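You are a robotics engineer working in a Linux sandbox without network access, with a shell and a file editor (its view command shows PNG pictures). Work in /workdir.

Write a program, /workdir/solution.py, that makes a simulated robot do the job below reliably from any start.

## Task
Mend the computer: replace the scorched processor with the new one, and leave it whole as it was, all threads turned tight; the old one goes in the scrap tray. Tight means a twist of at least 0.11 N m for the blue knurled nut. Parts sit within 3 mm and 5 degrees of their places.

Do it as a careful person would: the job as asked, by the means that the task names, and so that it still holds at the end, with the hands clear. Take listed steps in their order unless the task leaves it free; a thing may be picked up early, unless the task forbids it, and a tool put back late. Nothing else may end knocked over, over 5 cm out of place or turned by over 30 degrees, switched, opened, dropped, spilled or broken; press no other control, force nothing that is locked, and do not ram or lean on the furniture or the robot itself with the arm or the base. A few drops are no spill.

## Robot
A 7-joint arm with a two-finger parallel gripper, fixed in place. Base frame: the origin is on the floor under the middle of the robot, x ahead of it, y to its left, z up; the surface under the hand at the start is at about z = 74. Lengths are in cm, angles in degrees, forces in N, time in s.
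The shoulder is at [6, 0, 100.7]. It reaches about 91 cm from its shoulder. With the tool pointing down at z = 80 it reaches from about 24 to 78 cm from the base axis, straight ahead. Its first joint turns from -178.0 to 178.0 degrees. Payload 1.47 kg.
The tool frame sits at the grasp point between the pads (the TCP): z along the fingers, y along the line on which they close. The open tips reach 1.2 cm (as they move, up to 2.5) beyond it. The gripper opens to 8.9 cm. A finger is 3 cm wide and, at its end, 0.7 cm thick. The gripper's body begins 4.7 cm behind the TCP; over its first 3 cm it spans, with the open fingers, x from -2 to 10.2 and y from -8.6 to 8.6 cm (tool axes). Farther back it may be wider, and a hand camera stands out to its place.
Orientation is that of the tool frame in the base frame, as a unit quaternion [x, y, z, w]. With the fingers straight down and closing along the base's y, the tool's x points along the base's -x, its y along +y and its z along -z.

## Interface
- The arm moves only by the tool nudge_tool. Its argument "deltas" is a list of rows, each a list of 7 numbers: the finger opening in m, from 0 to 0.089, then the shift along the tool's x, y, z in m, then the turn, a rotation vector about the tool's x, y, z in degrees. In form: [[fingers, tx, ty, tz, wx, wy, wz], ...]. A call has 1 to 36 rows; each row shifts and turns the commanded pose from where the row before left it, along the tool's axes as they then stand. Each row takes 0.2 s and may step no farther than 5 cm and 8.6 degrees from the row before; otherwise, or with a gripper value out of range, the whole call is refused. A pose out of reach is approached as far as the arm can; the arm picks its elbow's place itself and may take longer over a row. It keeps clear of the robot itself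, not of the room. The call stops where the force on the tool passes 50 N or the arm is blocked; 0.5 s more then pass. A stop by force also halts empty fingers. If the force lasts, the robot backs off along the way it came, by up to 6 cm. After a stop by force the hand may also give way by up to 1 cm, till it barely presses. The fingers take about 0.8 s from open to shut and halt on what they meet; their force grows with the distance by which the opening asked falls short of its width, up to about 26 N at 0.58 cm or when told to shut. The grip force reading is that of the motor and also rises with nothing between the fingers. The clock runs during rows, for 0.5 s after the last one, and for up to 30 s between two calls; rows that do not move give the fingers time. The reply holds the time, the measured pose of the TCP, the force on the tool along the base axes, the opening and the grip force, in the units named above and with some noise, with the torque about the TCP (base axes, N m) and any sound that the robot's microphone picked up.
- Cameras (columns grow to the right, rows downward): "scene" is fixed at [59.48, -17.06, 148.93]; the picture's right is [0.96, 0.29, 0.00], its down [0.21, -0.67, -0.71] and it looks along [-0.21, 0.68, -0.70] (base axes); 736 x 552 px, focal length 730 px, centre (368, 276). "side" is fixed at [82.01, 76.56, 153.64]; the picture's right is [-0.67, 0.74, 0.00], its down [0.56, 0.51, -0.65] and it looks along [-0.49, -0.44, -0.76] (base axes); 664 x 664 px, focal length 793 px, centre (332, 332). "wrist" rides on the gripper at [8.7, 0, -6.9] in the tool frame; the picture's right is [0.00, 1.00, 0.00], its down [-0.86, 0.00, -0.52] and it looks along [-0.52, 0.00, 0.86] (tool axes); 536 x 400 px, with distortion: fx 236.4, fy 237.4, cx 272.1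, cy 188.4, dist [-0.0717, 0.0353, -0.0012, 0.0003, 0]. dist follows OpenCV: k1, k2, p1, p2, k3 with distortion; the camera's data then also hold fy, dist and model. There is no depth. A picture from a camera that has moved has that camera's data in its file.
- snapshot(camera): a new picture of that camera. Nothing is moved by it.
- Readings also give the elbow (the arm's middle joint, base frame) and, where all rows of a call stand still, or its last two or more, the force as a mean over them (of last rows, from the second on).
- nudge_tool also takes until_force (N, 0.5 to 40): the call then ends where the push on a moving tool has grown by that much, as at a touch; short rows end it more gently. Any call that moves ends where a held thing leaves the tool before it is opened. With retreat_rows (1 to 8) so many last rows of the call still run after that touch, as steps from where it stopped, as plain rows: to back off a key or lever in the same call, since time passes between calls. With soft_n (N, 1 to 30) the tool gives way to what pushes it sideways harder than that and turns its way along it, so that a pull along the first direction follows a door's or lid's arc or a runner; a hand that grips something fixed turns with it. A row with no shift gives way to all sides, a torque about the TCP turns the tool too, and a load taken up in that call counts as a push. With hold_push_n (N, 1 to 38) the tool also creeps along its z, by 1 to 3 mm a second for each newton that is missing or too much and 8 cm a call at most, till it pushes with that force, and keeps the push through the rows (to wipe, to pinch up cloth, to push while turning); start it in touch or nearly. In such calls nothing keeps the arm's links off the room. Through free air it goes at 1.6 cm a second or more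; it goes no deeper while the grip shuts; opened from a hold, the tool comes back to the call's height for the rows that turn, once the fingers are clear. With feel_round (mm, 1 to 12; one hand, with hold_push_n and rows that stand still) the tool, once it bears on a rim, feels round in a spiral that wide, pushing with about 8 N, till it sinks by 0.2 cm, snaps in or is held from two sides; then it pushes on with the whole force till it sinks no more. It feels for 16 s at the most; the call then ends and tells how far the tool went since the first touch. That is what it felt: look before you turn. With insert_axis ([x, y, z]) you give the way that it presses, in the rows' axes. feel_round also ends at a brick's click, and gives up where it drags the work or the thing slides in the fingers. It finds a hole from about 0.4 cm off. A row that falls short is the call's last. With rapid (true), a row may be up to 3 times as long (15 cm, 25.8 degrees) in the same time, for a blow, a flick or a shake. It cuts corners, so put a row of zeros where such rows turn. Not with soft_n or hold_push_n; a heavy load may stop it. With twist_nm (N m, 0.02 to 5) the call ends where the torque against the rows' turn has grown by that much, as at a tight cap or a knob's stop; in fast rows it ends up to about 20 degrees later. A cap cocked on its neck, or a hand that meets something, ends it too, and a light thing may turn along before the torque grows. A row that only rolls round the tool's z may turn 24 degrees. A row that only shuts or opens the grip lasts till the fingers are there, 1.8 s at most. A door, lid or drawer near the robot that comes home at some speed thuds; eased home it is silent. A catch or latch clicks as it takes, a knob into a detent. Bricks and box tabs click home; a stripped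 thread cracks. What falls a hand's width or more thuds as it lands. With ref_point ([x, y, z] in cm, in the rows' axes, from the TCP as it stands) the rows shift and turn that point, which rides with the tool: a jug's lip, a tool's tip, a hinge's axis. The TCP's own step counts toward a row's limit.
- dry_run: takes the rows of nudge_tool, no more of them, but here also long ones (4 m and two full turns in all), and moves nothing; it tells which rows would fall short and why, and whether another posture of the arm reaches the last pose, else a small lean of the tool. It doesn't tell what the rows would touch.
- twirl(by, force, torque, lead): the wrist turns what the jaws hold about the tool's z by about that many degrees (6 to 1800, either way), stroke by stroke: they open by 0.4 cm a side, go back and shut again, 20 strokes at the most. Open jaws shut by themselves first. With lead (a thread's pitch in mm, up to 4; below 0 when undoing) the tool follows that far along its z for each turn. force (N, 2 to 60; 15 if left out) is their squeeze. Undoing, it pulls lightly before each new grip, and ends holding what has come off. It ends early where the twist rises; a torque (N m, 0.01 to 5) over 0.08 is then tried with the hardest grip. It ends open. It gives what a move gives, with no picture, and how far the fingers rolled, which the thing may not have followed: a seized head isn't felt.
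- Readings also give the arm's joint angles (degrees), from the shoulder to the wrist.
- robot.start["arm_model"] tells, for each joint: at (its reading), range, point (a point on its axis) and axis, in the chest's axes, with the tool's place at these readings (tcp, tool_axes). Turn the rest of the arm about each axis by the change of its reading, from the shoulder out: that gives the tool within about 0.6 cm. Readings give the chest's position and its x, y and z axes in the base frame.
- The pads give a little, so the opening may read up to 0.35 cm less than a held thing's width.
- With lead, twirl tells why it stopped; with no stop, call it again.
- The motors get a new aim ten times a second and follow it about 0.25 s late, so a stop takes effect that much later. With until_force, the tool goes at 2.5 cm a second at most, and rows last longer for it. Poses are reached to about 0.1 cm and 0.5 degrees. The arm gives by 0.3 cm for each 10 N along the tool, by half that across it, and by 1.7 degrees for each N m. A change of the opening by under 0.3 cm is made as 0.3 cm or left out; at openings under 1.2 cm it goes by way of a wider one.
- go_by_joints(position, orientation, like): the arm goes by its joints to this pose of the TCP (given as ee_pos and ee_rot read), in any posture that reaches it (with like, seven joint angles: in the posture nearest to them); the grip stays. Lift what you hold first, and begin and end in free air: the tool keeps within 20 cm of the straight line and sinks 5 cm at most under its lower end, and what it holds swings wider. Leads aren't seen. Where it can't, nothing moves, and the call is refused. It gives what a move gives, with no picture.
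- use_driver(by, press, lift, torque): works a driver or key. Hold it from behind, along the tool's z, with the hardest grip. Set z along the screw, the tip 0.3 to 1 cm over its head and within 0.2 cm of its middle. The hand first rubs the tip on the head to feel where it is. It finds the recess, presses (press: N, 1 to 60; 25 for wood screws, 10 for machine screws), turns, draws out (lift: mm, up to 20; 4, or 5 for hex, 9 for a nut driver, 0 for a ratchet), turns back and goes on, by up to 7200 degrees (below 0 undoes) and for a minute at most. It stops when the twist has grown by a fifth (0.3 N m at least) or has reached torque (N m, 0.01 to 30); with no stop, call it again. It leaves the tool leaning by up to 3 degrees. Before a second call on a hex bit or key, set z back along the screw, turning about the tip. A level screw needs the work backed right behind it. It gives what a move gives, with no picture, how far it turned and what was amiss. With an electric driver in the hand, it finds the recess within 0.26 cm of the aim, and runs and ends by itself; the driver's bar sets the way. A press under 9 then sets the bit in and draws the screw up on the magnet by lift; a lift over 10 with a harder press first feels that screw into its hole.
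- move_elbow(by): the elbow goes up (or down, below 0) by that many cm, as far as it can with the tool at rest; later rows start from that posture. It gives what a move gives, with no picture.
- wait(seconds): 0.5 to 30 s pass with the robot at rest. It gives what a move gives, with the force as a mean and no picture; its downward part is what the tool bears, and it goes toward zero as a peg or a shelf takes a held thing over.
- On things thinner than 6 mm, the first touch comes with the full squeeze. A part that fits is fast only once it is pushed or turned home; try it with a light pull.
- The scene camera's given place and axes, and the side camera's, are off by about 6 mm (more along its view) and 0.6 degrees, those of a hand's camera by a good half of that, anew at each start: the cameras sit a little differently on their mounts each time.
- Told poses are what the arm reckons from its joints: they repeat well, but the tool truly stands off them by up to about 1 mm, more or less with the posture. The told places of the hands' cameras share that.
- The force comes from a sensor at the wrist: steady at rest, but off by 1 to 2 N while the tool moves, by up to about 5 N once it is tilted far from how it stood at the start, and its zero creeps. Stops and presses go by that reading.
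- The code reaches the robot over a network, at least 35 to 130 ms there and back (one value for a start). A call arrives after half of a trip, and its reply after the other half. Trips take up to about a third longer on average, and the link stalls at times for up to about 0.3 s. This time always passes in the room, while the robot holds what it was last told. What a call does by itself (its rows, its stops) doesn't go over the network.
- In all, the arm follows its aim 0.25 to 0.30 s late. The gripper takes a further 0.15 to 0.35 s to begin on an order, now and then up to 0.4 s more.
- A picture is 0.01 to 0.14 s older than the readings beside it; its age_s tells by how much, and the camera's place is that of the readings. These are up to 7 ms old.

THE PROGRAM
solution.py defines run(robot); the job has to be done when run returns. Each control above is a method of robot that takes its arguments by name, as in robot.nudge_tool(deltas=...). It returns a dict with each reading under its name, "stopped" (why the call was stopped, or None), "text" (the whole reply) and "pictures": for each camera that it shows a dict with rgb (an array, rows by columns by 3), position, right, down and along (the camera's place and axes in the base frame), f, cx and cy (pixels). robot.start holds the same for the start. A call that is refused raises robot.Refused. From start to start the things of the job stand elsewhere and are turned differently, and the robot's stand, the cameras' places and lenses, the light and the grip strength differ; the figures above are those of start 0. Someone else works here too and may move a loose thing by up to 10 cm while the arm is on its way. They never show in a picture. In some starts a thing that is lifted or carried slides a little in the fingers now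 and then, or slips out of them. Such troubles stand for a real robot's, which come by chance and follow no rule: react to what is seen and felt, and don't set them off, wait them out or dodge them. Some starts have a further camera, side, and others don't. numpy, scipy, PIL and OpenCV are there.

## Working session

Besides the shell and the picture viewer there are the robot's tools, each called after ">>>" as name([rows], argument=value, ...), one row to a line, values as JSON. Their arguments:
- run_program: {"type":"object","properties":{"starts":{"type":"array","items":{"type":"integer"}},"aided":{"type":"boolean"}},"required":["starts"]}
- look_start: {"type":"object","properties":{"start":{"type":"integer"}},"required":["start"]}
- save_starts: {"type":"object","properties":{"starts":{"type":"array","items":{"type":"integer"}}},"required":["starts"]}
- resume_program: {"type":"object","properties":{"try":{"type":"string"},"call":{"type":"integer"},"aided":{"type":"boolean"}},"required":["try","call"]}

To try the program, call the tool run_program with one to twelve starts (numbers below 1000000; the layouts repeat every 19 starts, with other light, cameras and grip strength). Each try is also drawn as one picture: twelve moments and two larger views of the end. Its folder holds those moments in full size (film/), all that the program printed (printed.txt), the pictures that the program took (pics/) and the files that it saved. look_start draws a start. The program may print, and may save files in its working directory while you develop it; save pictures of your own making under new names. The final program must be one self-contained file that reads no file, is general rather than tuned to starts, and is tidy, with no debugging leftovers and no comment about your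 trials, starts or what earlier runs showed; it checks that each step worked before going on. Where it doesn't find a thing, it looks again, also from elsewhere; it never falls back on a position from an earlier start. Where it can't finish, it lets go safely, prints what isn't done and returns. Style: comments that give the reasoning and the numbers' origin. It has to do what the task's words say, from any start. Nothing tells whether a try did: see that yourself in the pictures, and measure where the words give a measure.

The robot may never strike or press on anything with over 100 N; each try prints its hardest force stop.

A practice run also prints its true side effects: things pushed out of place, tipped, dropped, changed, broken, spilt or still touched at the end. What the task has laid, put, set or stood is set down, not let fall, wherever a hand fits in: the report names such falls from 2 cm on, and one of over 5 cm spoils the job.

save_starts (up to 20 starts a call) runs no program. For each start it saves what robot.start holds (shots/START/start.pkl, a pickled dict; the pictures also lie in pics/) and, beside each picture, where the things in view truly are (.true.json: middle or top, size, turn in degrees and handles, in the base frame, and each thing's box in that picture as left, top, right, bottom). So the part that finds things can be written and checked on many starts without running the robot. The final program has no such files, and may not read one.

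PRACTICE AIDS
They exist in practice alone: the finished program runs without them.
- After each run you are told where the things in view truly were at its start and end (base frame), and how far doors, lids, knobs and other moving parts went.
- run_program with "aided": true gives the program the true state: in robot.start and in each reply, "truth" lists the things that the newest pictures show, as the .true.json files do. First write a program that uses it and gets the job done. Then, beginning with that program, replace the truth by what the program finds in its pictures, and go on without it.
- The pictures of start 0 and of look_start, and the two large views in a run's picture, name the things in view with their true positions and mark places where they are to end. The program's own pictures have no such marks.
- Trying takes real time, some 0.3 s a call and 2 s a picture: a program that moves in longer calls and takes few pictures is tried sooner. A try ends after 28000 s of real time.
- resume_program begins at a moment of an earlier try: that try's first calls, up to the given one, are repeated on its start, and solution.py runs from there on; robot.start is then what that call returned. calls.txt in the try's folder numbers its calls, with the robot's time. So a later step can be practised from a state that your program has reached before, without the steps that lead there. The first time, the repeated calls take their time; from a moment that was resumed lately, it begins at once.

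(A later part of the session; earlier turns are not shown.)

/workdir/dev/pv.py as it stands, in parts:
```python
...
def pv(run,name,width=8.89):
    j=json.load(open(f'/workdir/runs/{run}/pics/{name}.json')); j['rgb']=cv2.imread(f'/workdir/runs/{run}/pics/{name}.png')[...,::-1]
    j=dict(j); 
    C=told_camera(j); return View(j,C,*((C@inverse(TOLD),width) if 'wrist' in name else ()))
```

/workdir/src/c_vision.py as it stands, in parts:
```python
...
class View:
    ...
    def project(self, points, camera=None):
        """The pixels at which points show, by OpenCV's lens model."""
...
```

>>> run_program(starts=[224,225,226,227,228,229,230,231,232,233,234,235])

```text
start 224: the program ran to its end; ended at 1733 s after 1012 calls; force stops 0; side effects: none; picture: runs/035_start224/film.png
truly, at the start (base frame, cm): new processor middle [29.4, 59.2, 76.1], turned -65.0 degrees; finned cooling block middle [44.2, 44.2, 78.7], turned -45.0 degrees; processor fan middle [44.2, 44.2, 81.3], turned -45.0 degrees; blue knurled nut middle [40.9, 47.4, 83.0], turned -45.0 degrees; blue knurled nut middle [47.4, 40.9, 83.0], turned -45.0 degrees; scrap tray top [62.0, 32.4, 74.4], turned -47.0 degrees; open computer case middle [44.2, 44.2, 78.6], turned -45.0 degrees; processor carrier middle [29.4, 59.2, 74.9], turned -65.0 degrees
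truly, at the end (base frame, cm): new processor middle [44.1, 44.0, 76.8], turned -45.0 degrees; finned cooling block middle [44.2, 44.0, 78.7], turned -45.0 degrees; processor fan middle [44.1, 44.1, 81.3], turned -45.0 degrees; blue knurled nut middle [40.9, 47.3, 83.0], turned -81.0 degrees; blue knurled nut middle [47.4, 40.8, 83.0], turned 124.0 degrees; scorched processor middle [61.9, 32.5, 74.7], turned -105.0 degrees; scrap tray top [62.0, 32.4, 74.4], turned -47.0 degrees; open computer case middle [44.1, 44.1, 78.6], turned -45.0 degrees; scrap tray middle [62.0, 32.4, 75.2], turned -47.0 degrees; processor carrier middle [29.4, 59.2, 74.9], turned -65.0 degrees; computer leaflet middle [69.4, 63.6, 87.3], turned -62.0 degrees
Mishap: a nut did not go all the way down.
Done: the computer is mended; its nuts took 0.29 and 0.17 N m.

start 225: the program ran to its end; ended at 1281 s after 744 calls; force stops 0; side effects: none; picture: runs/035_start225/film.png
truly, at the start (base frame, cm): new processor middle [44.3, 14.0, 76.1], turned -91.0 degrees; finned cooling block middle [47.5, -5.0, 78.7], turned -90.0 degrees; processor fan middle [47.5, -5.0, 81.3], turned -90.0 degrees; blue knurled nut middle [47.5, -0.4, 83.0], turned -90.0 degrees; blue knurled nut middle [47.5, -9.6, 83.0], turned -90.0 degrees; scrap tray top [52.2, -23.7, 74.4], turned -85.0 degrees; open computer case middle [47.5, -5.0, 78.6], turned -90.0 degrees; scrap tray middle [52.2, -23.7, 75.2], turned -85.0 degrees; processor carrier middle [44.3, 14.0, 74.9], turned -91.0 degrees
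truly, at the end (base frame, cm): new processor middle [47.4, -5.0, 76.8], turned -90.0 degrees; finned cooling block middle [47.5, -5.0, 78.7], turned -90.0 degrees; processor fan middle [47.4, -5.0, 81.3], turned -90.0 degrees; blue knurled nut middle [47.4, -0.4, 83.0], turned -58.0 degrees; blue knurled nut middle [47.4, -9.6, 83.0], turned -46.0 degrees; scorched processor middle [52.3, -23.6, 74.7], turned -150.0 degrees; scrap tray top [52.2, -23.7, 74.4], turned -85.0 degrees; open computer case middle [47.4, -5.0, 78.6], turned -90.0 degrees; scrap tray middle [52.2, -23.7, 75.2], turned -85.0 degrees; processor carrier middle [44.3, 14.0, 74.9], turned -91.0 degrees; computer leaflet middle [76.7, -7.9, 87.3], turned -100.0 degrees
Mishap: the blue nut is not where it was.
Done: the computer is mended; its nuts took 0.16 and 0.17 N m.

start 226: the program ran to its end; ended at 1278 s after 760 calls; force stops 0; side effects: none; picture: runs/035_start226/film.png
truly, at the start (base frame, cm): new processor middle [25.2, 67.4, 76.1], turned -36.0 degrees; finned cooling block middle [40.7, 47.7, 78.7], turned -45.0 degrees; processor fan middle [40.7, 47.7, 81.3], turned -45.0 degrees; blue knurled nut middle [37.4, 51.0, 83.0], turned -45.0 degrees; blue knurled nut middle [43.9, 44.5, 83.0], turned -45.0 degrees; scrap tray top [55.3, 30.0, 74.4], turned -83.0 degrees; scrap tray middle [55.3, 30.0, 75.2], turned -83.0 degrees; open computer case middle [40.7, 47.7, 78.6], turned -45.0 degrees
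truly, at the end (base frame, cm): new processor middle [40.7, 47.7, 76.8], turned -45.0 degrees; finned cooling block middle [40.7, 47.7, 78.7], turned -45.0 degrees; processor fan middle [40.7, 47.8, 81.3], turned -45.0 degrees; blue knurled nut middle [37.4, 50.9, 83.0], turned -34.0 degrees; blue knurled nut middle [43.9, 44.4, 83.0], turned -127.0 degrees; scorched processor middle [55.4, 30.2, 74.7], turned -15.0 degrees; scrap tray top [55.3, 30.0, 74.4], turned -83.0 degrees; open computer case middle [40.7, 47.7, 78.6], turned -45.0 degrees; scrap tray middle [55.3, 30.0, 75.2], turned -83.0 degrees; processor carrier middle [25.2, 67.4, 74.9], turned -36.0 degrees; computer leaflet middle [67.0, 68.0, 87.3], turned -52.0 degrees
Done: the computer is mended; its nuts took 0.24 and 0.16 N m.

start 227: the program ran to its end; ended at 1228 s after 716 calls; force stops 0; side effects: none; picture: runs/035_start227/film.png
truly, at the start (base frame, cm): new processor middle [33.8, 61.8, 76.1], turned -65.0 degrees; finned cooling block middle [44.2, 44.2, 78.7], turned -45.0 degrees; processor fan middle [44.2, 44.2, 81.3], turned -45.0 degrees; blue knurled nut middle [40.9, 47.4, 83.0], turned -45.0 degrees; blue knurled nut middle [47.4, 40.9, 83.0], turned -45.0 degrees; scrap tray top [58.9, 30.7, 74.4], turned -42.0 degrees
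truly, at the end (base frame, cm): new processor middle [44.2, 44.1, 76.8], turned -45.0 degrees; finned cooling block middle [44.2, 44.2, 78.7], turned -45.0 degrees; processor fan middle [44.1, 44.2, 81.3], turned -45.0 degrees; blue knurled nut middle [40.9, 47.4, 83.0], turned -23.0 degrees; blue knurled nut middle [47.4, 40.9, 83.0], turned -131.0 degrees; scorched processor middle [58.9, 30.7, 74.7], turned -105.0 degrees; scrap tray top [58.9, 30.7, 74.4], turned -42.0 degrees; open computer case middle [44.1, 44.1, 78.6], turned -45.0 degrees; scrap tray middle [58.9, 30.7, 75.2], turned -42.0 degrees; processor carrier middle [33.8, 61.8, 74.9], turned -65.0 degrees; computer leaflet middle [70.5, 55.9, 87.3], turned -38.0 degrees
Done: the computer is mended; its nuts took 0.30 and 0.18 N m.

start 228: the program ran to its end; ended at 1393 s after 841 calls; force stops 0; side effects: none; picture: runs/035_start228/film.png
truly, at the start (base frame, cm): new processor middle [29.5, 57.1, 76.1], turned -33.0 degrees; finned cooling block middle [40.7, 40.7, 78.7], turned -45.0 degrees; processor fan middle [40.7, 40.7, 81.3], turned -45.0 degrees; blue knurled nut middle [37.4, 43.9, 83.0], turned -45.0 degrees; blue knurled nut middle [43.9, 37.4, 83.0], turned -45.0 degrees; scrap tray top [61.8, 30.0, 74.4], turned -45.0 degrees
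truly, at the end (base frame, cm): new processor middle [40.7, 40.6, 76.8], turned -45.0 degrees; finned cooling block middle [40.7, 40.6, 78.7], turned -45.0 degrees; processor fan middle [40.7, 40.6, 81.3], turned -45.0 degrees; blue knurled nut middle [37.4, 43.9, 83.0], turned -14.0 degrees; blue knurled nut middle [43.9, 37.4, 83.0], turned -138.0 degrees; scorched processor middle [61.6, 30.0, 74.7], turned -104.0 degrees; scrap tray top [61.8, 30.0, 74.4], turned -45.0 degrees; open computer case middle [40.6, 40.6, 78.6], turned -45.0 degrees; processor carrier middle [29.5, 57.1, 74.9], turned -33.0 degrees; computer leaflet middle [63.9, 58.1, 87.3], turned -31.0 degrees; scrap tray middle [61.8, 30.0, 75.2], turned -45.0 degrees
Mishap: the new processor did not go in.
Done: the computer is mended; its nuts took 0.26 and 0.20 N m.

start 229: the program ran to its end; ended at 1306 s after 747 calls; force stops 0; side effects: none; picture: runs/035_start229/film.png
truly, at the start (base frame, cm): new processor middle [54.9, 27.0, 76.1], turned -84.0 degrees; finned cooling block middle [47.5, 10.0, 78.7], turned -90.0 degrees; processor fan middle [47.5, 10.0, 81.3], turned -90.0 degrees; blue knurled nut middle [47.5, 14.6, 83.0], turned -90.0 degrees; blue knurled nut middle [47.5, 5.4, 83.0], turned -90.0 degrees; scrap tray top [52.2, -13.4, 74.4], turned -108.0 degrees; open computer case middle [47.5, 10.0, 78.6], turned -90.0 degrees; processor carrier middle [54.9, 27.0, 74.9], turned -84.0 degrees; computer leaflet middle [74.9, 5.4, 87.3], turned -79.0 degrees; scrap tray middle [52.2, -13.4, 75.2], turned -108.0 degrees
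truly, at the end (base frame, cm): new processor middle [47.4, 10.0, 76.8], turned -89.0 degrees; finned cooling block middle [47.4, 10.0, 78.7], turned -90.0 degrees; processor fan middle [47.3, 10.0, 81.3], turned -90.0 degrees; blue knurled nut middle [47.4, 14.6, 83.0], turned -63.0 degrees; blue knurled nut middle [47.4, 5.4, 83.0], turned -179.0 degrees; scorched processor middle [52.2, -13.4, 74.7], turned -180.0 degrees; scrap tray top [52.2, -13.4, 74.4], turned -108.0 degrees; open computer case middle [47.4, 10.0, 78.6], turned -90.0 degrees; processor carrier middle [54.9, 27.0, 74.9], turned -84.0 degrees; computer leaflet middle [74.9, 5.4, 87.3], turned -79.0 degrees; scrap tray middle [52.2, -13.4, 75.2], turned -108.0 degrees
Mishap: the fan is not where it was.
Done: the computer is mended; its nuts took 0.22 and 0.20 N m.

start 230: the program ran to its end; ended at 1636 s after 962 calls; force stops 0; side effects: none; picture: runs/035_start230/film.png
truly, at the start (base frame, cm): new processor middle [33.1, 49.5, 76.1], turned -19.0 degrees; finned cooling block middle [51.3, 37.1, 78.7], turned -45.0 degrees; processor fan middle [51.3, 37.1, 81.3], turned -45.0 degrees; blue knurled nut middle [48.0, 40.4, 83.0], turned -45.0 degrees; blue knurled nut middle [54.5, 33.9, 83.0], turned -45.0 degrees; scrap tray top [71.2, 26.2, 74.4], turned -23.0 degrees; processor carrier middle [33.1, 49.5, 74.9], turned -19.0 degrees; spacer tube middle [20.1, 80.6, 79.0], turned -45.0 degrees
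truly, at the end (base frame, cm): new processor middle [51.2, 37.1, 76.8], turned -45.0 degrees; finned cooling block middle [51.3, 37.1, 78.7], turned -45.0 degrees; processor fan middle [51.2, 37.1, 81.3], turned -45.0 degrees; blue knurled nut middle [48.0, 40.3, 83.0], turned -127.0 degrees; blue knurled nut middle [54.5, 33.8, 83.0], turned -19.0 degrees; scorched processor middle [70.3, 26.3, 74.7], turned -75.0 degrees; scrap tray top [71.2, 26.2, 74.4], turned -23.0 degrees; open computer case middle [51.2, 37.1, 78.6], turned -45.0 degrees; processor carrier middle [33.1, 49.5, 74.9], turned -19.0 degrees; scrap tray middle [71.2, 26.2, 75.2], turned -23.0 degrees; computer leaflet middle [72.3, 60.3, 87.3], turned -27.0 degrees
Mishap: a part slipped out of the fingers.
Done: the computer is mended; its nuts took 0.20 and 0.17 N m.

start 231: the program ran to its end; ended at 1213 s after 720 calls; force stops 0; side effects: none; picture: runs/035_start231/film.png
truly, at the start (base frame, cm): new processor middle [15.3, 55.7, 76.1], turned -28.0 degrees; finned cooling block middle [30.1, 44.2, 78.7], turned -45.0 degrees; processor fan middle [30.1, 44.2, 81.3], turned -45.0 degrees; blue knurled nut middle [26.8, 47.4, 83.0], turned -45.0 degrees; blue knurled nut middle [33.3, 40.9, 83.0], turned -45.0 degrees; scrap tray top [46.2, 28.9, 74.4], turned -29.0 degrees; processor carrier middle [15.3, 55.7, 74.9], turned -28.0 degrees; open computer case middle [30.1, 44.2, 78.6], turned -45.0 degrees
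truly, at the end (base frame, cm): new processor middle [30.0, 44.1, 76.8], turned -45.0 degrees; finned cooling block middle [30.0, 44.1, 78.7], turned -45.0 degrees; processor fan middle [29.9, 44.1, 81.3], turned -45.0 degrees; blue knurled nut middle [26.7, 47.3, 83.0], turned -19.0 degrees; blue knurled nut middle [33.2, 40.8, 83.0], turned -135.0 degrees; scorched processor middle [46.3, 29.1, 74.7], turned -105.0 degrees; scrap tray top [46.2, 28.9, 74.4], turned -29.0 degrees; open computer case middle [30.0, 44.1, 78.6], turned -45.0 degrees; processor carrier middle [15.3, 55.7, 74.9], turned -28.0 degrees; scrap tray middle [46.2, 28.9, 75.2], turned -29.0 degrees; computer leaflet middle [53.0, 64.3, 87.3], turned -61.0 degrees
Done: the computer is mended; its nuts took 0.27 and 0.23 N m.

start 232: the program ran to its end; ended at 2156 s after 1237 calls; force stops 0; side effects: none; picture: runs/035_start232/film.png
truly, at the start (base frame, cm): new processor middle [25.9, 53.9, 76.1], turned -50.0 degrees; finned cooling block middle [40.7, 33.6, 78.7], turned -45.0 degrees; processor fan middle [40.7, 33.6, 81.3], turned -45.0 degrees; blue knurled nut middle [37.4, 36.8, 83.0], turned -45.0 degrees; blue knurled nut middle [43.9, 30.3, 83.0], turned -45.0 degrees; scrap tray top [60.2, 20.0, 74.4], turned -27.0 degrees; processor carrier middle [25.9, 53.9, 74.9], turned -50.0 degrees; open computer case middle [40.7, 33.6, 78.6], turned -45.0 degrees
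truly, at the end (base frame, cm): new processor middle [40.7, 33.6, 76.8], turned -45.0 degrees; finned cooling block middle [40.7, 33.6, 78.7], turned -45.0 degrees; processor fan middle [40.7, 33.6, 81.3], turned -45.0 degrees; blue knurled nut middle [36.3, 32.3, 76.9], turned 33.0 degrees; blue knurled nut middle [29.6, 19.2, 74.7], turned -43.0 degrees; scorched processor middle [60.2, 20.2, 74.7], turned -105.0 degrees; scrap tray top [60.2, 20.0, 74.4], turned -27.0 degrees; scrap tray middle [60.2, 20.0, 75.2], turned -27.0 degrees; open computer case middle [40.7, 33.6, 78.6], turned -45.0 degrees; computer leaflet middle [59.9, 55.3, 87.3], turned -60.0 degrees
Mishap: a part slipped out of the fingers.
Mishap: the blue nut was not found.
Mishap: the blue nut was not found.
Mishap: the blue nut was not found.
Mishap: the blue nut was not found.
Mishap: the blue nut was not found.
Not done: fit the blue nut; fit the blue nut; tighten the nuts.

start 233: the program ran to its end; ended at 1236 s after 757 calls; force stops 0; side effects: none; picture: runs/035_start233/film.png
truly, at the start (base frame, cm): new processor middle [53.8, 16.5, 76.1], turned -81.0 degrees; finned cooling block middle [47.5, 0.0, 78.7], turned -90.0 degrees; processor fan middle [47.5, 0.0, 81.3], turned -90.0 degrees; blue knurled nut middle [47.5, 4.6, 83.0], turned -90.0 degrees; blue knurled nut middle [47.5, -4.6, 83.0], turned -90.0 degrees; scrap tray top [52.1, -22.6, 74.4], turned -97.0 degrees; processor carrier middle [53.8, 16.5, 74.9], turned -81.0 degrees; open computer case middle [47.5, 0.0, 78.6], turned -90.0 degrees; spacer tube middle [56.2, 52.8, 79.0], turned -90.0 degrees
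truly, at the end (base frame, cm): new processor middle [47.4, 0.0, 76.8], turned -91.0 degrees; finned cooling block middle [47.5, 0.0, 78.7], turned -90.0 degrees; processor fan middle [47.4, 0.0, 81.3], turned -90.0 degrees; blue knurled nut middle [47.4, 4.6, 83.0], turned 149.0 degrees; blue knurled nut middle [47.4, -4.6, 83.0], turned -163.0 degrees; scorched processor middle [52.1, -22.7, 74.7], turned 180.0 degrees; scrap tray top [52.1, -22.6, 74.4], turned -97.0 degrees; open computer case middle [47.4, 0.0, 78.6], turned -90.0 degrees; processor carrier middle [53.8, 16.5, 74.9], turned -81.0 degrees; computer leaflet middle [74.7, -2.4, 87.3], turned -93.0 degrees; scrap tray middle [52.1, -22.6, 75.2], turned -97.0 degrees
Done: the computer is mended; its nuts took 0.24 and 0.17 N m.

start 234: the program ran to its end; ended at 1281 s after 753 calls; force stops 0; side effects: none; picture: runs/035_start234/film.png
truly, at the start (base frame, cm): new processor middle [36.5, 46.6, 76.1], turned -62.0 degrees; finned cooling block middle [44.2, 30.1, 78.7], turned -45.0 degrees; processor fan middle [44.2, 30.1, 81.3], turned -45.0 degrees; blue knurled nut middle [40.9, 33.3, 83.0], turned -45.0 degrees; blue knurled nut middle [47.4, 26.8, 83.0], turned -45.0 degrees; scrap tray top [58.5, 10.7, 74.4], turned -21.0 degrees; processor carrier middle [36.5, 46.6, 74.9], turned -62.0 degrees; spacer tube middle [13.0, 73.5, 79.0], turned -45.0 degrees
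truly, at the end (base frame, cm): new processor middle [44.2, 30.0, 76.8], turned -45.0 degrees; finned cooling block middle [44.2, 30.1, 78.7], turned -45.0 degrees; processor fan middle [44.1, 30.1, 81.3], turned -45.0 degrees; blue knurled nut middle [40.9, 33.3, 83.0], turned 92.0 degrees; blue knurled nut middle [47.4, 26.8, 83.0], turned 6.0 degrees; scorched processor middle [57.6, 10.7, 74.7], turned -75.0 degrees; scrap tray top [58.5, 10.7, 74.4], turned -21.0 degrees; open computer case middle [44.2, 30.0, 78.6], turned -45.0 degrees; processor carrier middle [36.5, 46.6, 74.9], turned -62.0 degrees; computer leaflet middle [64.8, 48.7, 87.3], turned -51.0 degrees; scrap tray middle [58.5, 10.7, 75.2], turned -21.0 degrees
Done: the computer is mended; its nuts took 0.15 and 0.18 N m.

start 235: the program ran to its end; ended at 1449 s after 813 calls; force stops 0; side effects: none; picture: runs/035_start235/film.png
truly, at the start (base frame, cm): new processor middle [30.2, 61.8, 76.1], turned -44.0 degrees; finned cooling block middle [33.6, 40.7, 78.7], turned -45.0 degrees; processor fan middle [33.6, 40.7, 81.3], turned -45.0 degrees; blue knurled nut middle [30.3, 43.9, 83.0], turned -45.0 degrees; blue knurled nut middle [36.8, 37.4, 83.0], turned -45.0 degrees; scrap tray top [44.6, 21.4, 74.4], turned -85.0 degrees; scrap tray middle [44.6, 21.4, 75.2], turned -85.0 degrees; open computer case middle [33.6, 40.7, 78.6], turned -45.0 degrees; computer leaflet middle [55.4, 61.3, 87.3], turned -41.0 degrees; processor carrier middle [30.2, 61.8, 74.9], turned -44.0 degrees
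truly, at the end (base frame, cm): new processor middle [33.6, 40.6, 76.8], turned -45.0 degrees; finned cooling block middle [33.6, 40.7, 78.7], turned -45.0 degrees; processor fan middle [33.5, 40.6, 81.3], turned -45.0 degrees; blue knurled nut middle [30.3, 43.8, 83.0], turned -153.0 degrees; blue knurled nut middle [36.8, 37.3, 83.0], turned -137.0 degrees; scorched processor middle [44.6, 21.4, 74.7], turned -165.0 degrees; scrap tray top [44.6, 21.4, 74.4], turned -85.0 degrees; open computer case middle [33.6, 40.6, 78.6], turned -45.0 degrees; processor carrier middle [30.2, 61.9, 74.9], turned -44.0 degrees; scrap tray middle [44.6, 21.4, 75.2], turned -85.0 degrees; computer leaflet middle [55.4, 61.3, 87.3], turned -41.0 degrees
Mishap: a part slipped out of the fingers.
Done: the computer is mended; its nuts took 0.25 and 0.16 N m.
```

```bash
cd /workdir && cat dev/pv.py && ls runs/035_start232/pics | grep png | tr '\n' ' ' | cut -c1-2500; cat src/c_vision.py src/d_search.py
```

```text
from ob import *
import json
from ob import _Rb,_st
TOLD=inverse(Arm(_Rb).pose)@told_camera(_st['pictures']['wrist'])
def pv(run,name,width=8.89):
    j=json.load(open(f'/workdir/runs/{run}/pics/{name}.json')); j['rgb']=cv2.imread(f'/workdir/runs/{run}/pics/{name}.png')[...,::-1]
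    j=dict(j); 
    C=told_camera(j); return View(j,C,*((C@inverse(TOLD),width) if 'wrist' in name else ()))
000_scene.png 000_side.png 000_wrist.png 001_scene.png 008_wrist.png 012_wrist.png 016_wrist.png 020_wrist.png 034_scene.png 042_wrist.png 046_wrist.png 049_wrist.png 053_wrist.png 057_wrist.png 061_wrist.png 064_wrist.png 069_wrist.png 1000_wrist.png 1003_wrist.png 1006_wrist.png 1009_wrist.png 1014_wrist.png 1017_wrist.png 1020_wrist.png 1023_wrist.png 1026_wrist.png 1029_wrist.png 1032_wrist.png 1035_wrist.png 1038_wrist.png 1041_wrist.png 1044_wrist.png 1048_wrist.png 1051_wrist.png 1052_scene.png 1055_wrist.png 1058_wrist.png 1061_wrist.png 1064_wrist.png 1067_wrist.png 1070_wrist.png 1073_wrist.png 1076_wrist.png 1079_wrist.png 1082_wrist.png 1085_wrist.png 1088_wrist.png 1091_wrist.png 1094_wrist.png 1097_wrist.png 1100_wrist.png 1103_wrist.png 1106_wrist.png 1109_wrist.png 1113_wrist.png 1116_wrist.png 1119_wrist.png 1122_wrist.png 1125_wrist.png 1128_wrist.png 1131_wrist.png 1134_wrist.png 1137_wrist.png 1140_wrist.png 1143_wrist.png 1146_wrist.png 1149_wrist.png 1152_wrist.png 1159_wrist.png 1162_wrist.png 1165_wrist.png 1168_wrist.png 1171_wrist.png 1175_wrist.png 1178_wrist.png 1183_wrist.png 1186_wrist.png 1189_wrist.png 1192_wrist.png 1195_wrist.png 1198_wrist.png 1201_wrist.png 1204_wrist.png 1207_wrist.png 1210_wrist.png 1211_scene.png 1214_wrist.png 1217_wrist.png 1220_wrist.png 1223_wrist.png 1226_wrist.png 1229_wrist.png 1232_wrist.png 1235_wrist.png 1238_wrist.png 1241_wrist.png 1244_wrist.png 1247_wrist.png 1250_wrist.png 1253_wrist.png 1256_wrist.png 1259_wrist.png 1262_wrist.png 1265_wrist.png 1268_wrist.png 1271_wrist.png 1274_wrist.png 1278_wrist.png 1281_wrist.png 1284_wrist.png 1287_wrist.png 1290_wrist.png 1293_wrist.png 1296_wrist.png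 1299_wrist.png 1302_wrist.png 138_wrist.png 144_wrist.png 151_wrist.png 158_wrist.png 163_wrist.png 221_wrist.png 225_wrist.png 233_wrist.png 239_wrist.png 244_wrist.png 249_wrist.png 254_wrist.png 261_wrist.png 267_wrist.png 272_wrist.png 278_wrist.png 283_wrist.png 290_wrist.png 296_wrist.png 301_wrist.png 307_wrist.png 311_wrist.png 319_wrist.png 325_wrist.png 329_wrist.png 335_wrist.png 339_wrist.png 358_wrist.png 371_wrist.png 375_wrist.png 378_wrist.png 381_wrist.png 385_wrist.png 396_wrist.png 400_wrist.png 417_wrist.png 420_wrist.png 423_wrist.png 426_wrist.png 431_wrist.png 436_wrist.png 440_wrist.png 460_wrist.png 463_wrist.png 466_wrist.png 469_wrist.png 474_wrist.png 480_wrist.png 490_wrist.png 493_wrist.png 497_wrist.png 500_wrist.png 503_wrist.png 506_wrist.png 509_wrist.png 514_wris


# ---------------------------------------------------------------- pictures

def ramp(x, off, on):
    return np.clip((x - off) / (on - off), 0, 1)


def sample(image, pixels):
    """Bilinear values of an image at pixels (... x 2); 0 outside it."""
    flat = pixels.reshape(-1, 2).astype(np.float32)
    rows = np.vstack([flat, np.zeros((-len(flat) % 1024, 2), np.float32)]).reshape(-1, 1024, 2)
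    values = cv2.remap(image, rows, None, cv2.INTER_LINEAR).reshape(len(rows) * 1024, -1)
    return values[:len(flat)].reshape(pixels.shape[:-1] + image.shape[2:])


def colour_layers(image):
    """How well each pixel fits each colour of the job, from 0 to 1.

    Colours are told by the log ratios of red and blue to green, which shade leaves nearly alone. The limits
    lie between the ranges that the materials show under warm and cool, dim and bright light.
    """
    logs = np.log(image + 10)
    red, blue, bright = logs[..., 0] - logs[..., 1], logs[..., 2] - logs[..., 1], image.max(2)
    green = ramp(red, -0.12, -0.24) * ramp(blue, 0.15, 0.02)
    bluish = ramp(blue, 0.12, 0.3) * ramp(red, 0.05, -0.05)
    mat_level = np.median(np.append(bright[(green > 0.9) & (bright > 40)], 100))  # the measure of brightness
    # The nut's blue is greener than the board's by a third, and the board is the commonest blue.
    hue = -red / np.maximum(blue, 0.1)
    hue /= np.clip(np.median(np.append(hue[(blue > 0.4) & (bright > 50)], 0.65)), 0.5, 0.75)
    neutral = ramp(np.abs(red - 0.02), 0.22, 0.12) * ramp(np.abs(blue + 0.05), 0.3, 0.18)
    grey = cv2.cvtColor(image, cv2.COLOR_RGB2GRAY)
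    ribbed = cv2.GaussianBlur(np.abs(grey - cv2.GaussianBlur(grey, (0, 0), 2)), (0, 0), 2) / mat_level
    layers = {'mat': green * ramp(bright / mat_level, 0.4, 0.6),
              'chip': green * ramp(bright / mat_level, 0.8, 0.55),
              'nut': bluish * ramp(hue, 1.15, 1.35),
              'board': bluish * ramp(hue, 1.35, 1.15),
              'red': ramp(red, 0.45, 0.7) * ramp(blue, -0.5, -0.3),
              'pink': ramp(red, 0.2, 0.35) * ramp(red, 0.85, 0.7) * ramp(blue, -0.1, 0.0),
              'yellow': ramp(blue, -0.3, -0.5) * ramp(red, 0.55, 0.4),
              'copper': ramp(blue, -0.25, -0.45) * ramp(red, 0.25, 0.4),
              'dark': ramp(bright / mat_level, 0.55, 0.35) * ramp(blue, 0.45, 0.25) * ramp(red, -0.35, -0.15),
              'grey': neutral * ramp(bright / mat_level, 0.3, 0.5),
              'fins': ramp(ribbed, 0.03, 0.08) * (1 - np.maximum(green, ramp(blue, 0.35, 0.5)))}
    layers['blades'] = np.maximum(layers['red'], 0.5 * layers['dark'])
    return layers


def told_camera(picture):
    axes = np.array([picture['right'], picture['down'], picture['along']], float).T
    return pose(picture['position'], Rotation.from_matrix(axes).as_matrix())


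class View:
    """A picture with its camera's pose; for the wrist camera also the hand that shows in it."""

    def __init__(self, picture, camera, tool=None, width=None):
        self.camera = camera
        self.focal = np.array([picture['f'], picture.get('fy', picture['f'])], float)
        self.centre = np.array([picture['cx'], picture['cy']], float)
        self.dist = np.array(picture.get('dist', np.zeros(5)), float)
        self.image = cv2.GaussianBlur(np.asarray(picture['rgb'], np.float32), (0, 0), 0.6)
        self.size = np.array(self.image.shape[1::-1])
        self.layers, self.soft = colour_layers(self.image), {1: self.image}
        self.tool = tool
        self.hand = [] if tool is None else [(hand_shape(round(width, 2), 0.12), tool)]

    @property
    def place(self):
        return self.camera[:3, 3]

    def blurred(self, blur):
        if blur not in self.soft:
            self.soft[blur] = cv2.GaussianBlur(self.image, (0, 0), 0.7 * blur)
        return self.soft[blur]

    def project(self, points, camera=None):
        """The pixels at which points show, by OpenCV's lens model."""
        camera = self.camera if camera is None else camera
        d = (points - camera[:3, 3]) @ camera[:3, :3]
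        depth = np.maximum(d[..., 2], 0.01)
        x, y = d[..., 0] / depth, d[..., 1] / depth
        k1, k2, p1, p2, _ = self.dist
        r2 = np.minimum(x * x + y * y, 3)  # far outside the picture the lens's polynomial is not valid
        k = 1 + r2 * (k1 + r2 * k2)
        bent = np.stack([x * k + 2 * p1 * x * y + p2 * (r2 + 2 * x * x),
                         y * k + p1 * (r2 + 2 * y * y) + 2 * p2 * x * y], -1)
        return bent * self.focal + self.centre

    def rays(self, pixels):
        flat = ((pixels - self.centre) / self.focal).reshape(-1, 1, 2)
        flat = cv2.undistortPoints(flat, np.eye(3), self.dist).reshape(-1, 2)
        return unit(np.c_[flat, np.ones(len(flat))]) @ self.camera[:3, :3].T

    def within(self, pixels, border=4):
        return np.all((pixels > border) & (pixels < self.size - border), -1)

    def depth(self, rays, things):
        """Distance along the rays to the nearest of the things, which are (shape, pose) pairs."""
        depths = [shape.cast(apply(inverse(T), [self.place])[0], rays @ T[:3, :3])[0] for shape, T in things]
        return np.min(depths + [np.full(len(rays), np.inf)], 0)

    def edges(self, shape, T, others):
        """The pieces of the shape's edges that this picture shows; a rounded one shows only as an outline."""
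        to_camera = apply(inverse(T), [self.place])[0] - shape.edge_at
        first, second = (np.sum(unit(to_camera) * n, 1) > 0 for n in (shape.edge_first, shape.edge_second))
        index = np.flatnonzero(np.where(shape.edge_round, first != second, first | second))
        ends = [apply(T, shape.edge_at[index] + s * shape.edge_along[index]) for s in (-0.4, 0.4)]
        pixels = [self.project(end) for end in ends]
        seen = self.within(pixels[0]) & self.within(pixels[1]) & (length(pixels[1] - pixels[0]) > 0.8)
        for end in ends:
            way = end - self.place
            seen &= self.depth(unit(way), [(shape, T)] + others + self.hand) > length(way) - 0.06
        return index[seen]

    def trace(self, shape, T, index):
        """Four pixels along each piece of edge, and the direction across it."""
        marks = np.array([-0.36, -0.12, 0.12, 0.36])[:, None]
        points = shape.edge_at[index, None] + marks * shape.edge_along[index, None]
        pixels = self.project(apply(T, points.reshape(-1, 3))).reshape(T.shape[:-2] + (len(index), 4, 2))
        return pixels, unit(pixels[..., 3, :] - pixels[..., 0, :])[..., ::-1] * (1, -1)

    def measure(self, shape, T, others, reach):
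        """Where the picture has the shape's edges, looked for within reach pixels across each piece.

        Gives the pieces' middles on the shape, their pixels, the directions across and weights.
        """
        index = self.edges(shape, T, others)
        if not len(index):
            return np.zeros((0, 3)), np.zeros((0, 2)), np.zeros((0, 2)), np.zeros(0)
        pixels, across = self.trace(shape, T, index)
        offsets = np.arange(-reach - 0.75, reach + 0.8, 0.25)
        profile = sample(self.image, pixels[:, :, None] + offsets[:, None] * across[:, None, None]).mean(1)
        slope, offsets = length(profile[:, 4:] - profile[:, :-4]), offsets[2:-2]
        peak = (slope[:, 1:-1] >= slope[:, :-2]) & (slope[:, 1:-1] >= slope[:, 2:])
        worth = peak * np.sqrt(slope[:, 1:-1]) * np.exp(-0.5 * (offsets[1:-1] / reach) ** 2)  # strong and near
        best, rows = worth.argmax(1) + 1, np.arange(len(index))
        a, b, c = (slope[rows, best + k] for k in (-1, 0, 1))
        found = offsets[best] + 0.125 * np.clip((c - a) / np.maximum(2 * b - a - c, 1e-3), -1, 1)  # a parabola's top
        weight = (worth.max(1) > 0) * ramp(b, 5, 25)  # grain alone makes slopes of up to about 5 levels a pixel
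        middle = self.project(apply(T, shape.edge_at[index]))
        return shape.edge_at[index], middle + found[:, None] * across, across, weight


def misses(view, T, measured, camera=None):
    """By how many pixels a pose misses measured edges."""
    at, pixels, across, _ = measured
    return np.sum((view.project(apply(T, at), camera) - pixels) * across, 1)


def polish(views, shape, T, steps, others, q):
    """Fit a pose to the edges in the pictures, from T moved by q times the steps by which it may be off.

    Gives the pose and the share of the edges in view that lie within 0.7 pixels of it.
    """
    def miss(q):
        return np.concatenate([misses(view, T @ step(q @ steps), m) for view, m in zip(views, measured)])

    for reach in (1.5, 1.0):
        measured = [view.measure(shape, T @ step(q @ steps), others, reach) for view in views]
        weight = np.concatenate([m[3] for m in measured])
        for _ in range(4):  # Gauss-Newton; an edge is good to about half a pixel, and one far off counts little
            r = miss(q)
            J = np.array([miss(q + 0.01 * e) - r for e in np.eye(6)]).T / 0.01
            w = weight / 0.5 ** 2 / (1 + (r / (0.4 * reach)) ** 2)
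            q = q - np.linalg.solve(J.T * w @ J + np.eye(6), J.T * w @ r + q)
    return T @ step(q @ steps), np.sum((np.abs(miss(q)) < 0.7) * (weight > 0.1)) / max(len(weight), 12)


def calibrate(views, shape, seen_at, height=None):
    """The wrist camera's true pose on the tool, and where a level shape stands.

    seen_at is the shape's pose as each picture alone has it. Turning the hand between the pictures tells
    the mount from the shape's place, save in height; a height that was felt settles that too.
    """
    told = inverse(views[0].tool) @ views[0].camera
    measured = [view.measure(shape, T, [], 1.0) for view, T in zip(views, seen_at)]

    def errors(x):
        mount, T, slips = told @ step(x[:6]), level(*x[6:10]), x[10:].reshape(-1, 6)
        edges = [misses(view, T, m, view.tool @ step(slip) @ mount) * np.sqrt(m[3]) / 0.5
                 for view, m, slip in zip(views, measured, slips)]
        felt = [] if height is None else [(x[8] - height) / 0.003]
        # The mount is off by about 0.4 cm and 0.4 degrees, a reading of the tool's pose by 0.02 cm and 0.06 degrees.
        return np.concatenate(edges + [x[:6] / 0.4, (slips / np.repeat([0.02, 0.06], 3)).ravel(), felt])

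    x = least_squares(errors, np.r_[np.zeros(6), seen_at[0][:3, 3], yaw_of(seen_at[0]), np.zeros(6 * len(views))]).x
    return told @ step(x[:6]), level(*x[6:10])


# ---------------------------------------------------------------- finding things

class Evidence:
    """What a picture says for a shape being here or there, given the other things known to be in it."""

    def __init__(self, view, shape, others):
        self.view, self.shape, self.others = view, shape, list(others)
        layers = view.layers
        self.depth, behind = self._backdrop()
        explained = sum(layers[name] * (behind == name) for name in layers)
        names, self.kind = np.unique(shape.skin_colour, return_inverse=True)
        self.worth = shape.skin_area * np.where(shape.skin_colour == 'yellow', 4, 1)  # a small mark, a rare colour
        self.share = np.bincount(self.kind, self.worth) * (names != 'any')
        maps = []
        for name in names:
            if name == 'any':  # mirroring metal has no colour of its own: it merely hides what is behind it
                maps.append(0.4 * (1 - 2 * explained) * (behind != 'any'))
            else:  # a colour that the backdrop may have as well counts less
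                usual = np.maximum(explained, (behind == 'any') & (name in ('grey', 'dark', 'fins', 'chip')))
                maps.append(layers[name] * (1 - 0.7 * usual) - (1 - layers[name]) * (0.3 + 0.7 * explained))
        self.maps = np.array(maps, np.float32)
        self.maps[:, [0, -1]] = self.maps[:, :, [0, -1]] = 0  # all beyond the picture is clipped onto its rim

    def _backdrop(self):
        """Depth and colour of the known things at each pixel, cast at every third."""
        view = self.view
        columns, rows = (np.arange(1, n + 2, 3.0) for n in view.size)
        rays = view.rays(grid(columns, rows))
        depth, colour = np.full(len(rays), np.inf), np.full(len(rays), 'any', 'U6')
        for shape, T in self.others + view.hand:
            origin, local = apply(inverse(T), [view.place])[0], rays @ T[:3, :3]
            d, met = shape.cast(origin, local)
            near = np.flatnonzero(d < depth)
            top = origin[2] + d[near] * local[near, 2] > np.array([p.z1 for p in shape.prisms])[met[near]] - 1e-3
            depth[near] = d[near]
            colour[near] = np.array([p.colours for p in shape.prisms])[met[near], np.where(top, 0, 1)]
        width, height = view.size
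        return (a.reshape(len(rows), -1).repeat(3, 0).repeat(3, 1)[:height, :width] for a in (depth, colour))

    def at(self, points, kind):
        """The evidence at points, and whether nothing known hides them."""
        x, y = np.moveaxis(np.clip(np.rint(self.view.project(points)), 0, self.view.size - 1).astype(int), -1, 0)
        return self.maps[kind, y, x], length(points - self.view.place) < self.depth[y, x] + 0.5

    def colour(self, poses):
        """Evidence summed over the pixels that each pose would cover, in units of the shape's usual outline."""
        points = apply(poses, self.shape.skin_at)
        way = self.view.place - points
        distance = length(way)
        facing = np.sum(way * (self.shape.skin_normal @ np.swapaxes(poses[..., :3, :3], -1, -2)), -1) / distance
        values, seen = self.at(points, self.kind)
        area = np.maximum(facing, 0) * self.worth * (distance.mean() / distance) ** 2
        return np.sum(area * values * seen, -1) / (0.3 * self.shape.skin_area.sum())

    def outline(self, poses, index, blur):
        """Mean contrast across the given pieces of edge, from 0 to 1, for each pose."""
        if not len(index):
            return np.zeros(len(poses))
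        pixels, across = self.view.trace(self.shape, poses, index)
        image = self.view.blurred(blur)
        side = blur * across[..., None, :]
        contrast = length((sample(image, pixels + side) - sample(image, pixels - side)).mean(-2))
        return np.sum(contrast / (contrast + 30), -1) / max(len(index), 12)  # under 12 pieces tell little


class Fit:
    """A pose for a shape, found round T, and how well the pictures bear it out.

    colour, outline and share (of the edges that are met) each run up to about 1.
    """

    def __init__(self, evidence, T, steps):
        shape, others, views = evidence[0].shape, evidence[0].others, [e.view for e in evidence]
        self.pose, self.share = polish(views, shape, T, steps, others, climb(evidence, T, steps))
        poses = self.pose[None]
        self.colour = np.mean([e.colour(poses) for e in evidence])
        self.outline = np.mean([e.outline(poses, e.view.edges(shape, self.pose, others), 1) for e in evidence])
        self.score = self.colour + 1.5 * self.outline + self.share


def climb(evidence, T, steps, rounds=9, count=120):
    """Search round a pose by drawing poses and closing in on the best; colour leads at first, edges at the end.

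    Gives the multiples of the steps that lead to it.
    """
    rng = np.random.default_rng(0)
    mean, scatter = np.zeros(6), np.eye(6)
    for k in range(rounds):
        if k % 3 == 0:
            index = [e.view.edges(e.shape, T @ step(mean @ steps), e.others) for e in evidence]
        q = mean + rng.standard_normal((count, 6)) @ np.linalg.cholesky(scatter).T
        q[0] = mean
        poses = T @ step(q @ steps)
        blur = 2 if k < rounds // 2 else 1
        score = np.mean([e.colour(poses) + 1.5 * e.outline(poses, i, blur) for e, i in zip(evidence, index)], 0)
        best = q[np.argsort(0.003 * np.sum(q[:, steps.any(1)] ** 2, 1) - score)[:count // 8]]
        scatter = 0.3 * scatter + 0.56 * (best - mean).T @ (best - mean) / len(best)
        mean = best.mean(0)
    return mean


def likely_places(evidence, places, count):
    """The few of many places round which the shape's colours gather best, whichever way it is turned."""
    shape = evidence[0].shape
    core = min(np.ptp(shape.corners, axis=0)[:2]) / 2
    angles = np.radians(np.arange(0, 360, 45))
    ring = np.c_[np.cos(angles), np.sin(angles), 0 * angles]
    inner, outer = np.vstack([0.3 * core * ring[::2], 0.75 * core * ring]), (1.5 * core + 0.5) * ring
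    score = 0
    for e in evidence:
        for offsets, weight in ((inner, 1), (outer, -0.6)):
            values, seen = e.at(places[:, None] + offsets, slice(None))
            score = score + weight * np.mean(np.tensordot(e.share, np.maximum(values, 0), 1) * seen, 1)
    chosen = []
    for _ in range(count):
        chosen.append(places[np.argmax(score)])
        score[length((places - chosen[-1])[:, :2]) < max(core, 1.5)] = -np.inf
    return chosen


def hunt(evidence, places, turns, spread, keep):
    """Fits of a shape near any of a few places and at any of the turns (poses about the origin), best first.

    The guesses to fit from are chosen by colour. They differ by 2 cm or 40 degrees, and each makes its place a
    little less attractive, so that a patch of the right colour cannot use them all up.
    """
    rng = np.random.default_rng(0)
    tries = np.repeat(turns, 1500 // len(turns), 0)
    poses = np.concatenate([pose(at) @ step(rng.standard_normal((len(tries), 6)) * spread) @ tries for at in places])
    score = np.mean([np.concatenate([e.colour(some) for some in np.array_split(poses, 20)]) for e in evidence], 0)
    fits = []
    for _ in range(keep):
        T = poses[np.argmax(score)]
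        off = inverse(T) @ poses
        near = length(off[:, :3, 3]) < 2
        score[near] -= np.where(length(spin_of(off[near, :3, :3])) < 40, np.inf, 0.08)
        fits.append(Fit(evidence, T, freedom(T, spread)))
    return sorted(fits, key=lambda fit: -fit.score)
```

View /workdir/runs/035_start232/film.png

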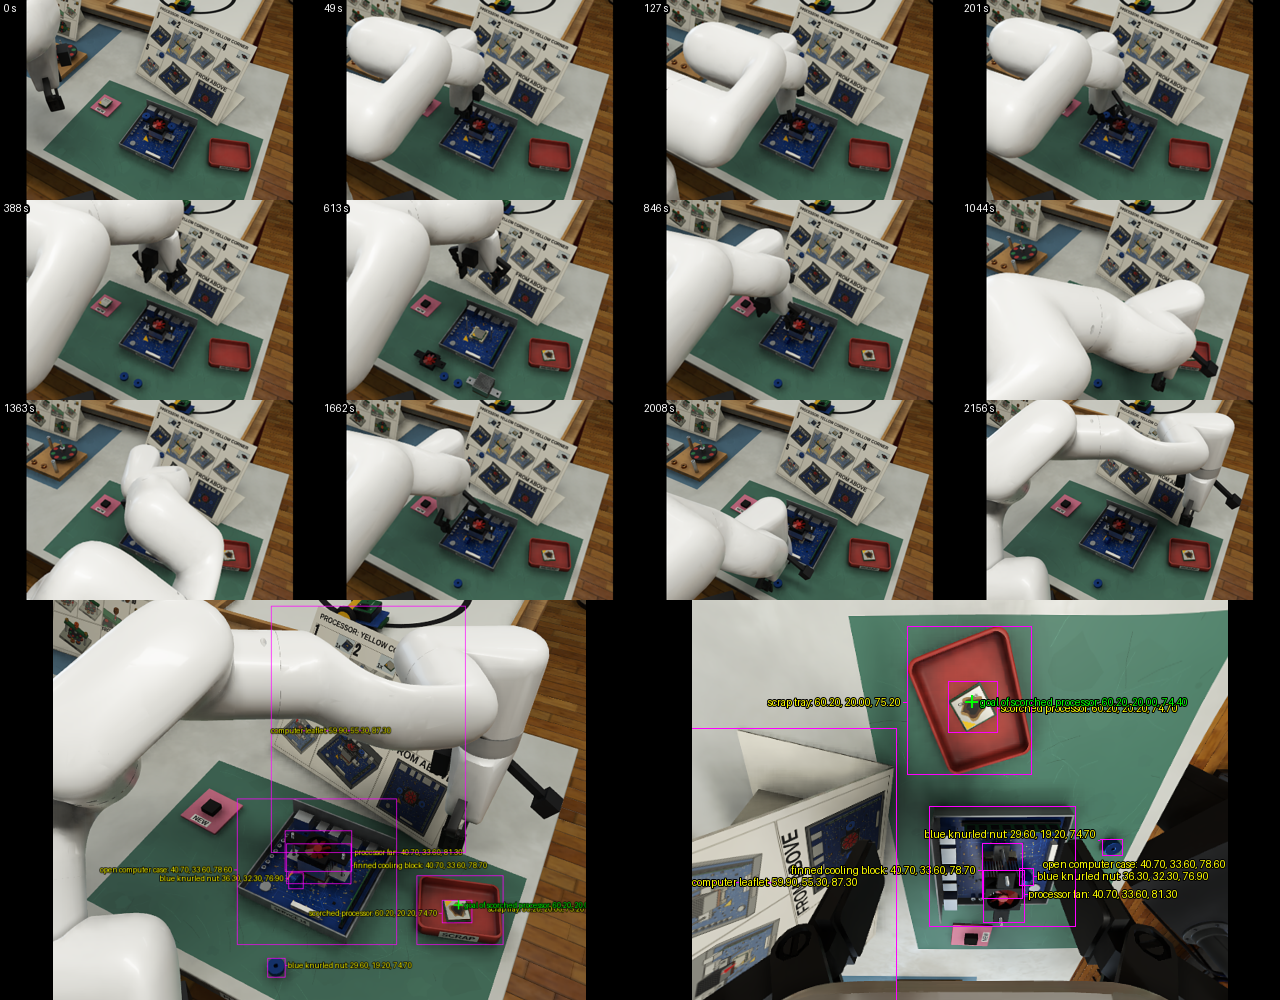

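```bash
cd /workdir && cat dev/ob.py && cat dev/t21.py | head -40 && cd dev && PYTHONPATH=. python3 - <<'E'
from pv import *
run='035_start232'
names=[f'{n}_wrist' for n in (493,497,500,503,506,509,514)]
ims=[];nut=np.array([36.3,32.3,76.9])
for n in names:
    v=pv(run,n); p=v.project(nut[None])[0].round().astype(int); print(n,v.tool[:3,3].round(1),p)
    im=np.pad(np.uint8(np.clip(v.image*1.6,0,255)),((60,60),(60,60),(0,0))); L=np.pad(np.uint8(255*v.layers['nut']),60)
    x,y=np.clip(p,0,[535,399])+60
    ims.append(cv2.resize(np.vstack([im[y-45:y+45,x-45:x+45],cv2.cvtColor(L[y-45:y+45,x-45:x+45],cv2.COLOR_GRAY2RGB)]),None,fx=2.2,fy=2.2,interpolation=cv2.INTER_CUBIC))
cv2.imwrite('/workdir/v/a232.png',np.hstack(ims)[...,::-1])
E
```

```text
# offline bench
import sys,pickle,glob,time,copy,numpy as np,cv2
sys.path.insert(0,'/workdir/dev')
for f in sorted(glob.glob('/workdir/src/[a-h]_*.py')): exec(compile(open(f).read(),f,'exec'))
np.set_printoptions(suppress=True,linewidth=200,precision=2)
_st=pickle.load(open('/workdir/shots/0/start.pkl','rb'))
class _Rb: start=_st
def shots(run): return pickle.load(open(f'/workdir/runs/{run}/shots.pkl','rb'))
def mk(s): return View(s['pic'],s['camera'],*((pose(s['p'],s['R']),s['w']) if s['cam']=='wrist' else ()))
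TN=['open computer case','scrap tray','processor carrier','blue knurled nut','blue knurled nut','processor fan','finned cooling block','scorched processor','new processor']
def bench(S):
    j=Job(_Rb); k=next(i for i,s in enumerate(S) if s['known'][0] is not None and s['known'][3] is not None)
    j.frame=S[k]['known'][0]; mount=inverse(pose(S[k+1]['p'],S[k+1]['R']))@S[k+1]['camera']; V=[mk(s) for s in S[:k+1] if s['cam']=='wrist']
    for v in V: v.camera=v.tool@mount
    sc=mk(S[k]); fit=Fit([Evidence(sc,COMPUTER,[])],j.frame,freedom(j.frame,(1,1,.3,.3,.3,1))); sc.camera=j.frame@inverse(fit.pose)@sc.camera
    j.room=Room(j.frame,V+[sc]); return j
def state(j,s):
    for k,t in enumerate(j.things): t.pose=s['known'][k]; t.lost=t.pose is None or k in s.get('lost',[])
def err(s,k,T):
    c=[t for t in s['truth'] if t['name']==TN[k] and 'centre' in t]
    if not c: return None
    t=min(c,key=lambda t:length(np.array(t['centre'])-T[:3,3])); return T[:3,3]-t['centre'],round(float(wrap(yaw_of(T)-t['yaw'])),1),t['tilt']
def desc(f): return f"c{f.colour:.2f} o{f.outline:.2f} s{f.share:.2f} ={f.score:.2f} z{f.pose[2,3]:.1f} tilt {tilt_of(f.pose):.0f}"
from ob import *
import ob,os
from multiprocessing import Pool
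def hunt2(evidence, places, turns, spread, keep):
    rng = np.random.default_rng(0)
    tries = np.repeat(turns, max(1, N // len(turns)), 0)
    poses = np.concatenate([pose(at) @ step(rng.standard_normal((len(tries), 6)) * spread) @ tries for at in places])
    score = sum(np.concatenate([e.colour(some) for some in np.array_split(poses, 8)]) for e in evidence)/len(evidence)
    fits = []
    for _ in range(keep+(EXTRA if keep==8 else 0)):
        T = poses[np.argmax(score)]
        off = inverse(T) @ poses
        near=length(off[:, :3, 3]) < 2
        score[near]-=PEN
        score[near & (length(spin_of(off[:, :3, :3])) < 40)] = -np.inf
        fits.append(Fit(evidence, T, freedom(T, spread)))
    return sorted(fits, key=lambda fit: -fit.score)
VARS=[(1500,0.08,2)]
def one(run):
    global N,PEN,EXTRA
    S=shots(run); out=[]
    if 'lost' not in S[-1]: return out
    j=bench(S)
    for i in range(12,len(S)-2):
        if not(all(s['tag']=='find' and s['cam']=='wrist' and s['p'][2]>89.3 for s in S[i:i+3]) and np.ptp([s['p'] for s in S[i:i+3]],axis=0)[:2].max()<4 and S[i-1]['tag']=='overview'): continue
        ks=[k for k in S[i]['lost'] if k>=3]
        if not ks: continue
        k=ks[0]; state(j,S[i]); p=j.things[k]; V=[mk(s) for s in S[i:i+3]]
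        tr=[t for s in S[i:i+3] for t in s['truth'] if t['name']==TN[k] and 'centre' in t]
        if k<5: tr=[t for t in tr if length(np.array(t['centre'])-j.things[7-k].pose[:3,3])>1]
        if not tr or length((np.array(tr[0]['centre'])-p.pose[:3,3])[:2])>14: continue
        if tr[0]['tilt']<3 and length((np.array(tr[0]['centre'])-p.pose[:3,3])[:2])<1.5: continue
        r=[]
        for N,PEN,EXTRA in VARS:
            f=j.search(p,V,p.pose[:3,3],14); r.append((round(float(length(f.pose[:3,3]-tr[0]['centre'])),1),round(float(f.score),2)))
        out.append((run,i,p.name,tr[0]['tilt'],r))
    return out
if __name__=='__main__':
    runs=[r for r in sorted(os.listdir('../runs')) if r>='017' and os.path.exists(f'../runs/{r}/shots.pkl')]
    R=sum(Pool(2).map(one,runs,1),[]); pickle.dump(R,open('t21.pkl','wb'))Traceback (most recent call last):
  File "<stdin>", line 1, in <module>
  File "/workdir/dev/pv.py", line 1, in <module>
    from ob import *
  File "/workdir/dev/ob.py", line 2, in <module>
    import sys,pickle,glob,time,copy,numpy as np,cv2
ModuleNotFoundError: No module named 'cv2'
```

View /workdir/v/a232.png

```text
The path /workdir/v/a232.png does not exist. Please provide a valid path.
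```

```bash
cd /workdir/dev && PYTHONPATH=.:$PYTHONPATH python3 - <<'E'
from pv import *
run='035_start232'
names=[f'{n}_wrist' for n in (493,497,500,503,506,509,514)]
ims=[];nut=np.array([36.3,32.3,76.9])
for n in names:
    v=pv(run,n); p=v.project(nut[None])[0].round().astype(int); print(n,v.tool[:3,3].round(1),p)
    im=np.pad(np.uint8(np.clip(v.image*1.6,0,255)),((60,60),(60,60),(0,0))); L=np.pad(np.uint8(255*v.layers['nut']),60)
    x,y=np.clip(p,0,[535,399])+60
    ims.append(cv2.resize(np.vstack([im[y-45:y+45,x-45:x+45],cv2.cvtColor(L[y-45:y+45,x-45:x+45],cv2.COLOR_GRAY2RGB)]),None,fx=2.2,fy=2.2,interpolation=cv2.INTER_CUBIC))
cv2.imwrite('/workdir/v/a232.png',np.hstack(ims)[...,::-1])
E
```

```text
493_wrist [32.8 32.1 90.1] [300 178]
497_wrist [32.8 32.  90.1] [299 127]
500_wrist [32.7 32.1 90.1] [241 131]
503_wrist [29.7 19.2 81.6] [ 83 261]
506_wrist [29.8 19.2 81.6] [ 118 -169]
509_wrist [29.8 19.3 81.7] [533 140]
514_wrist [ 40.7  33.5 102. ] [256 148]
```

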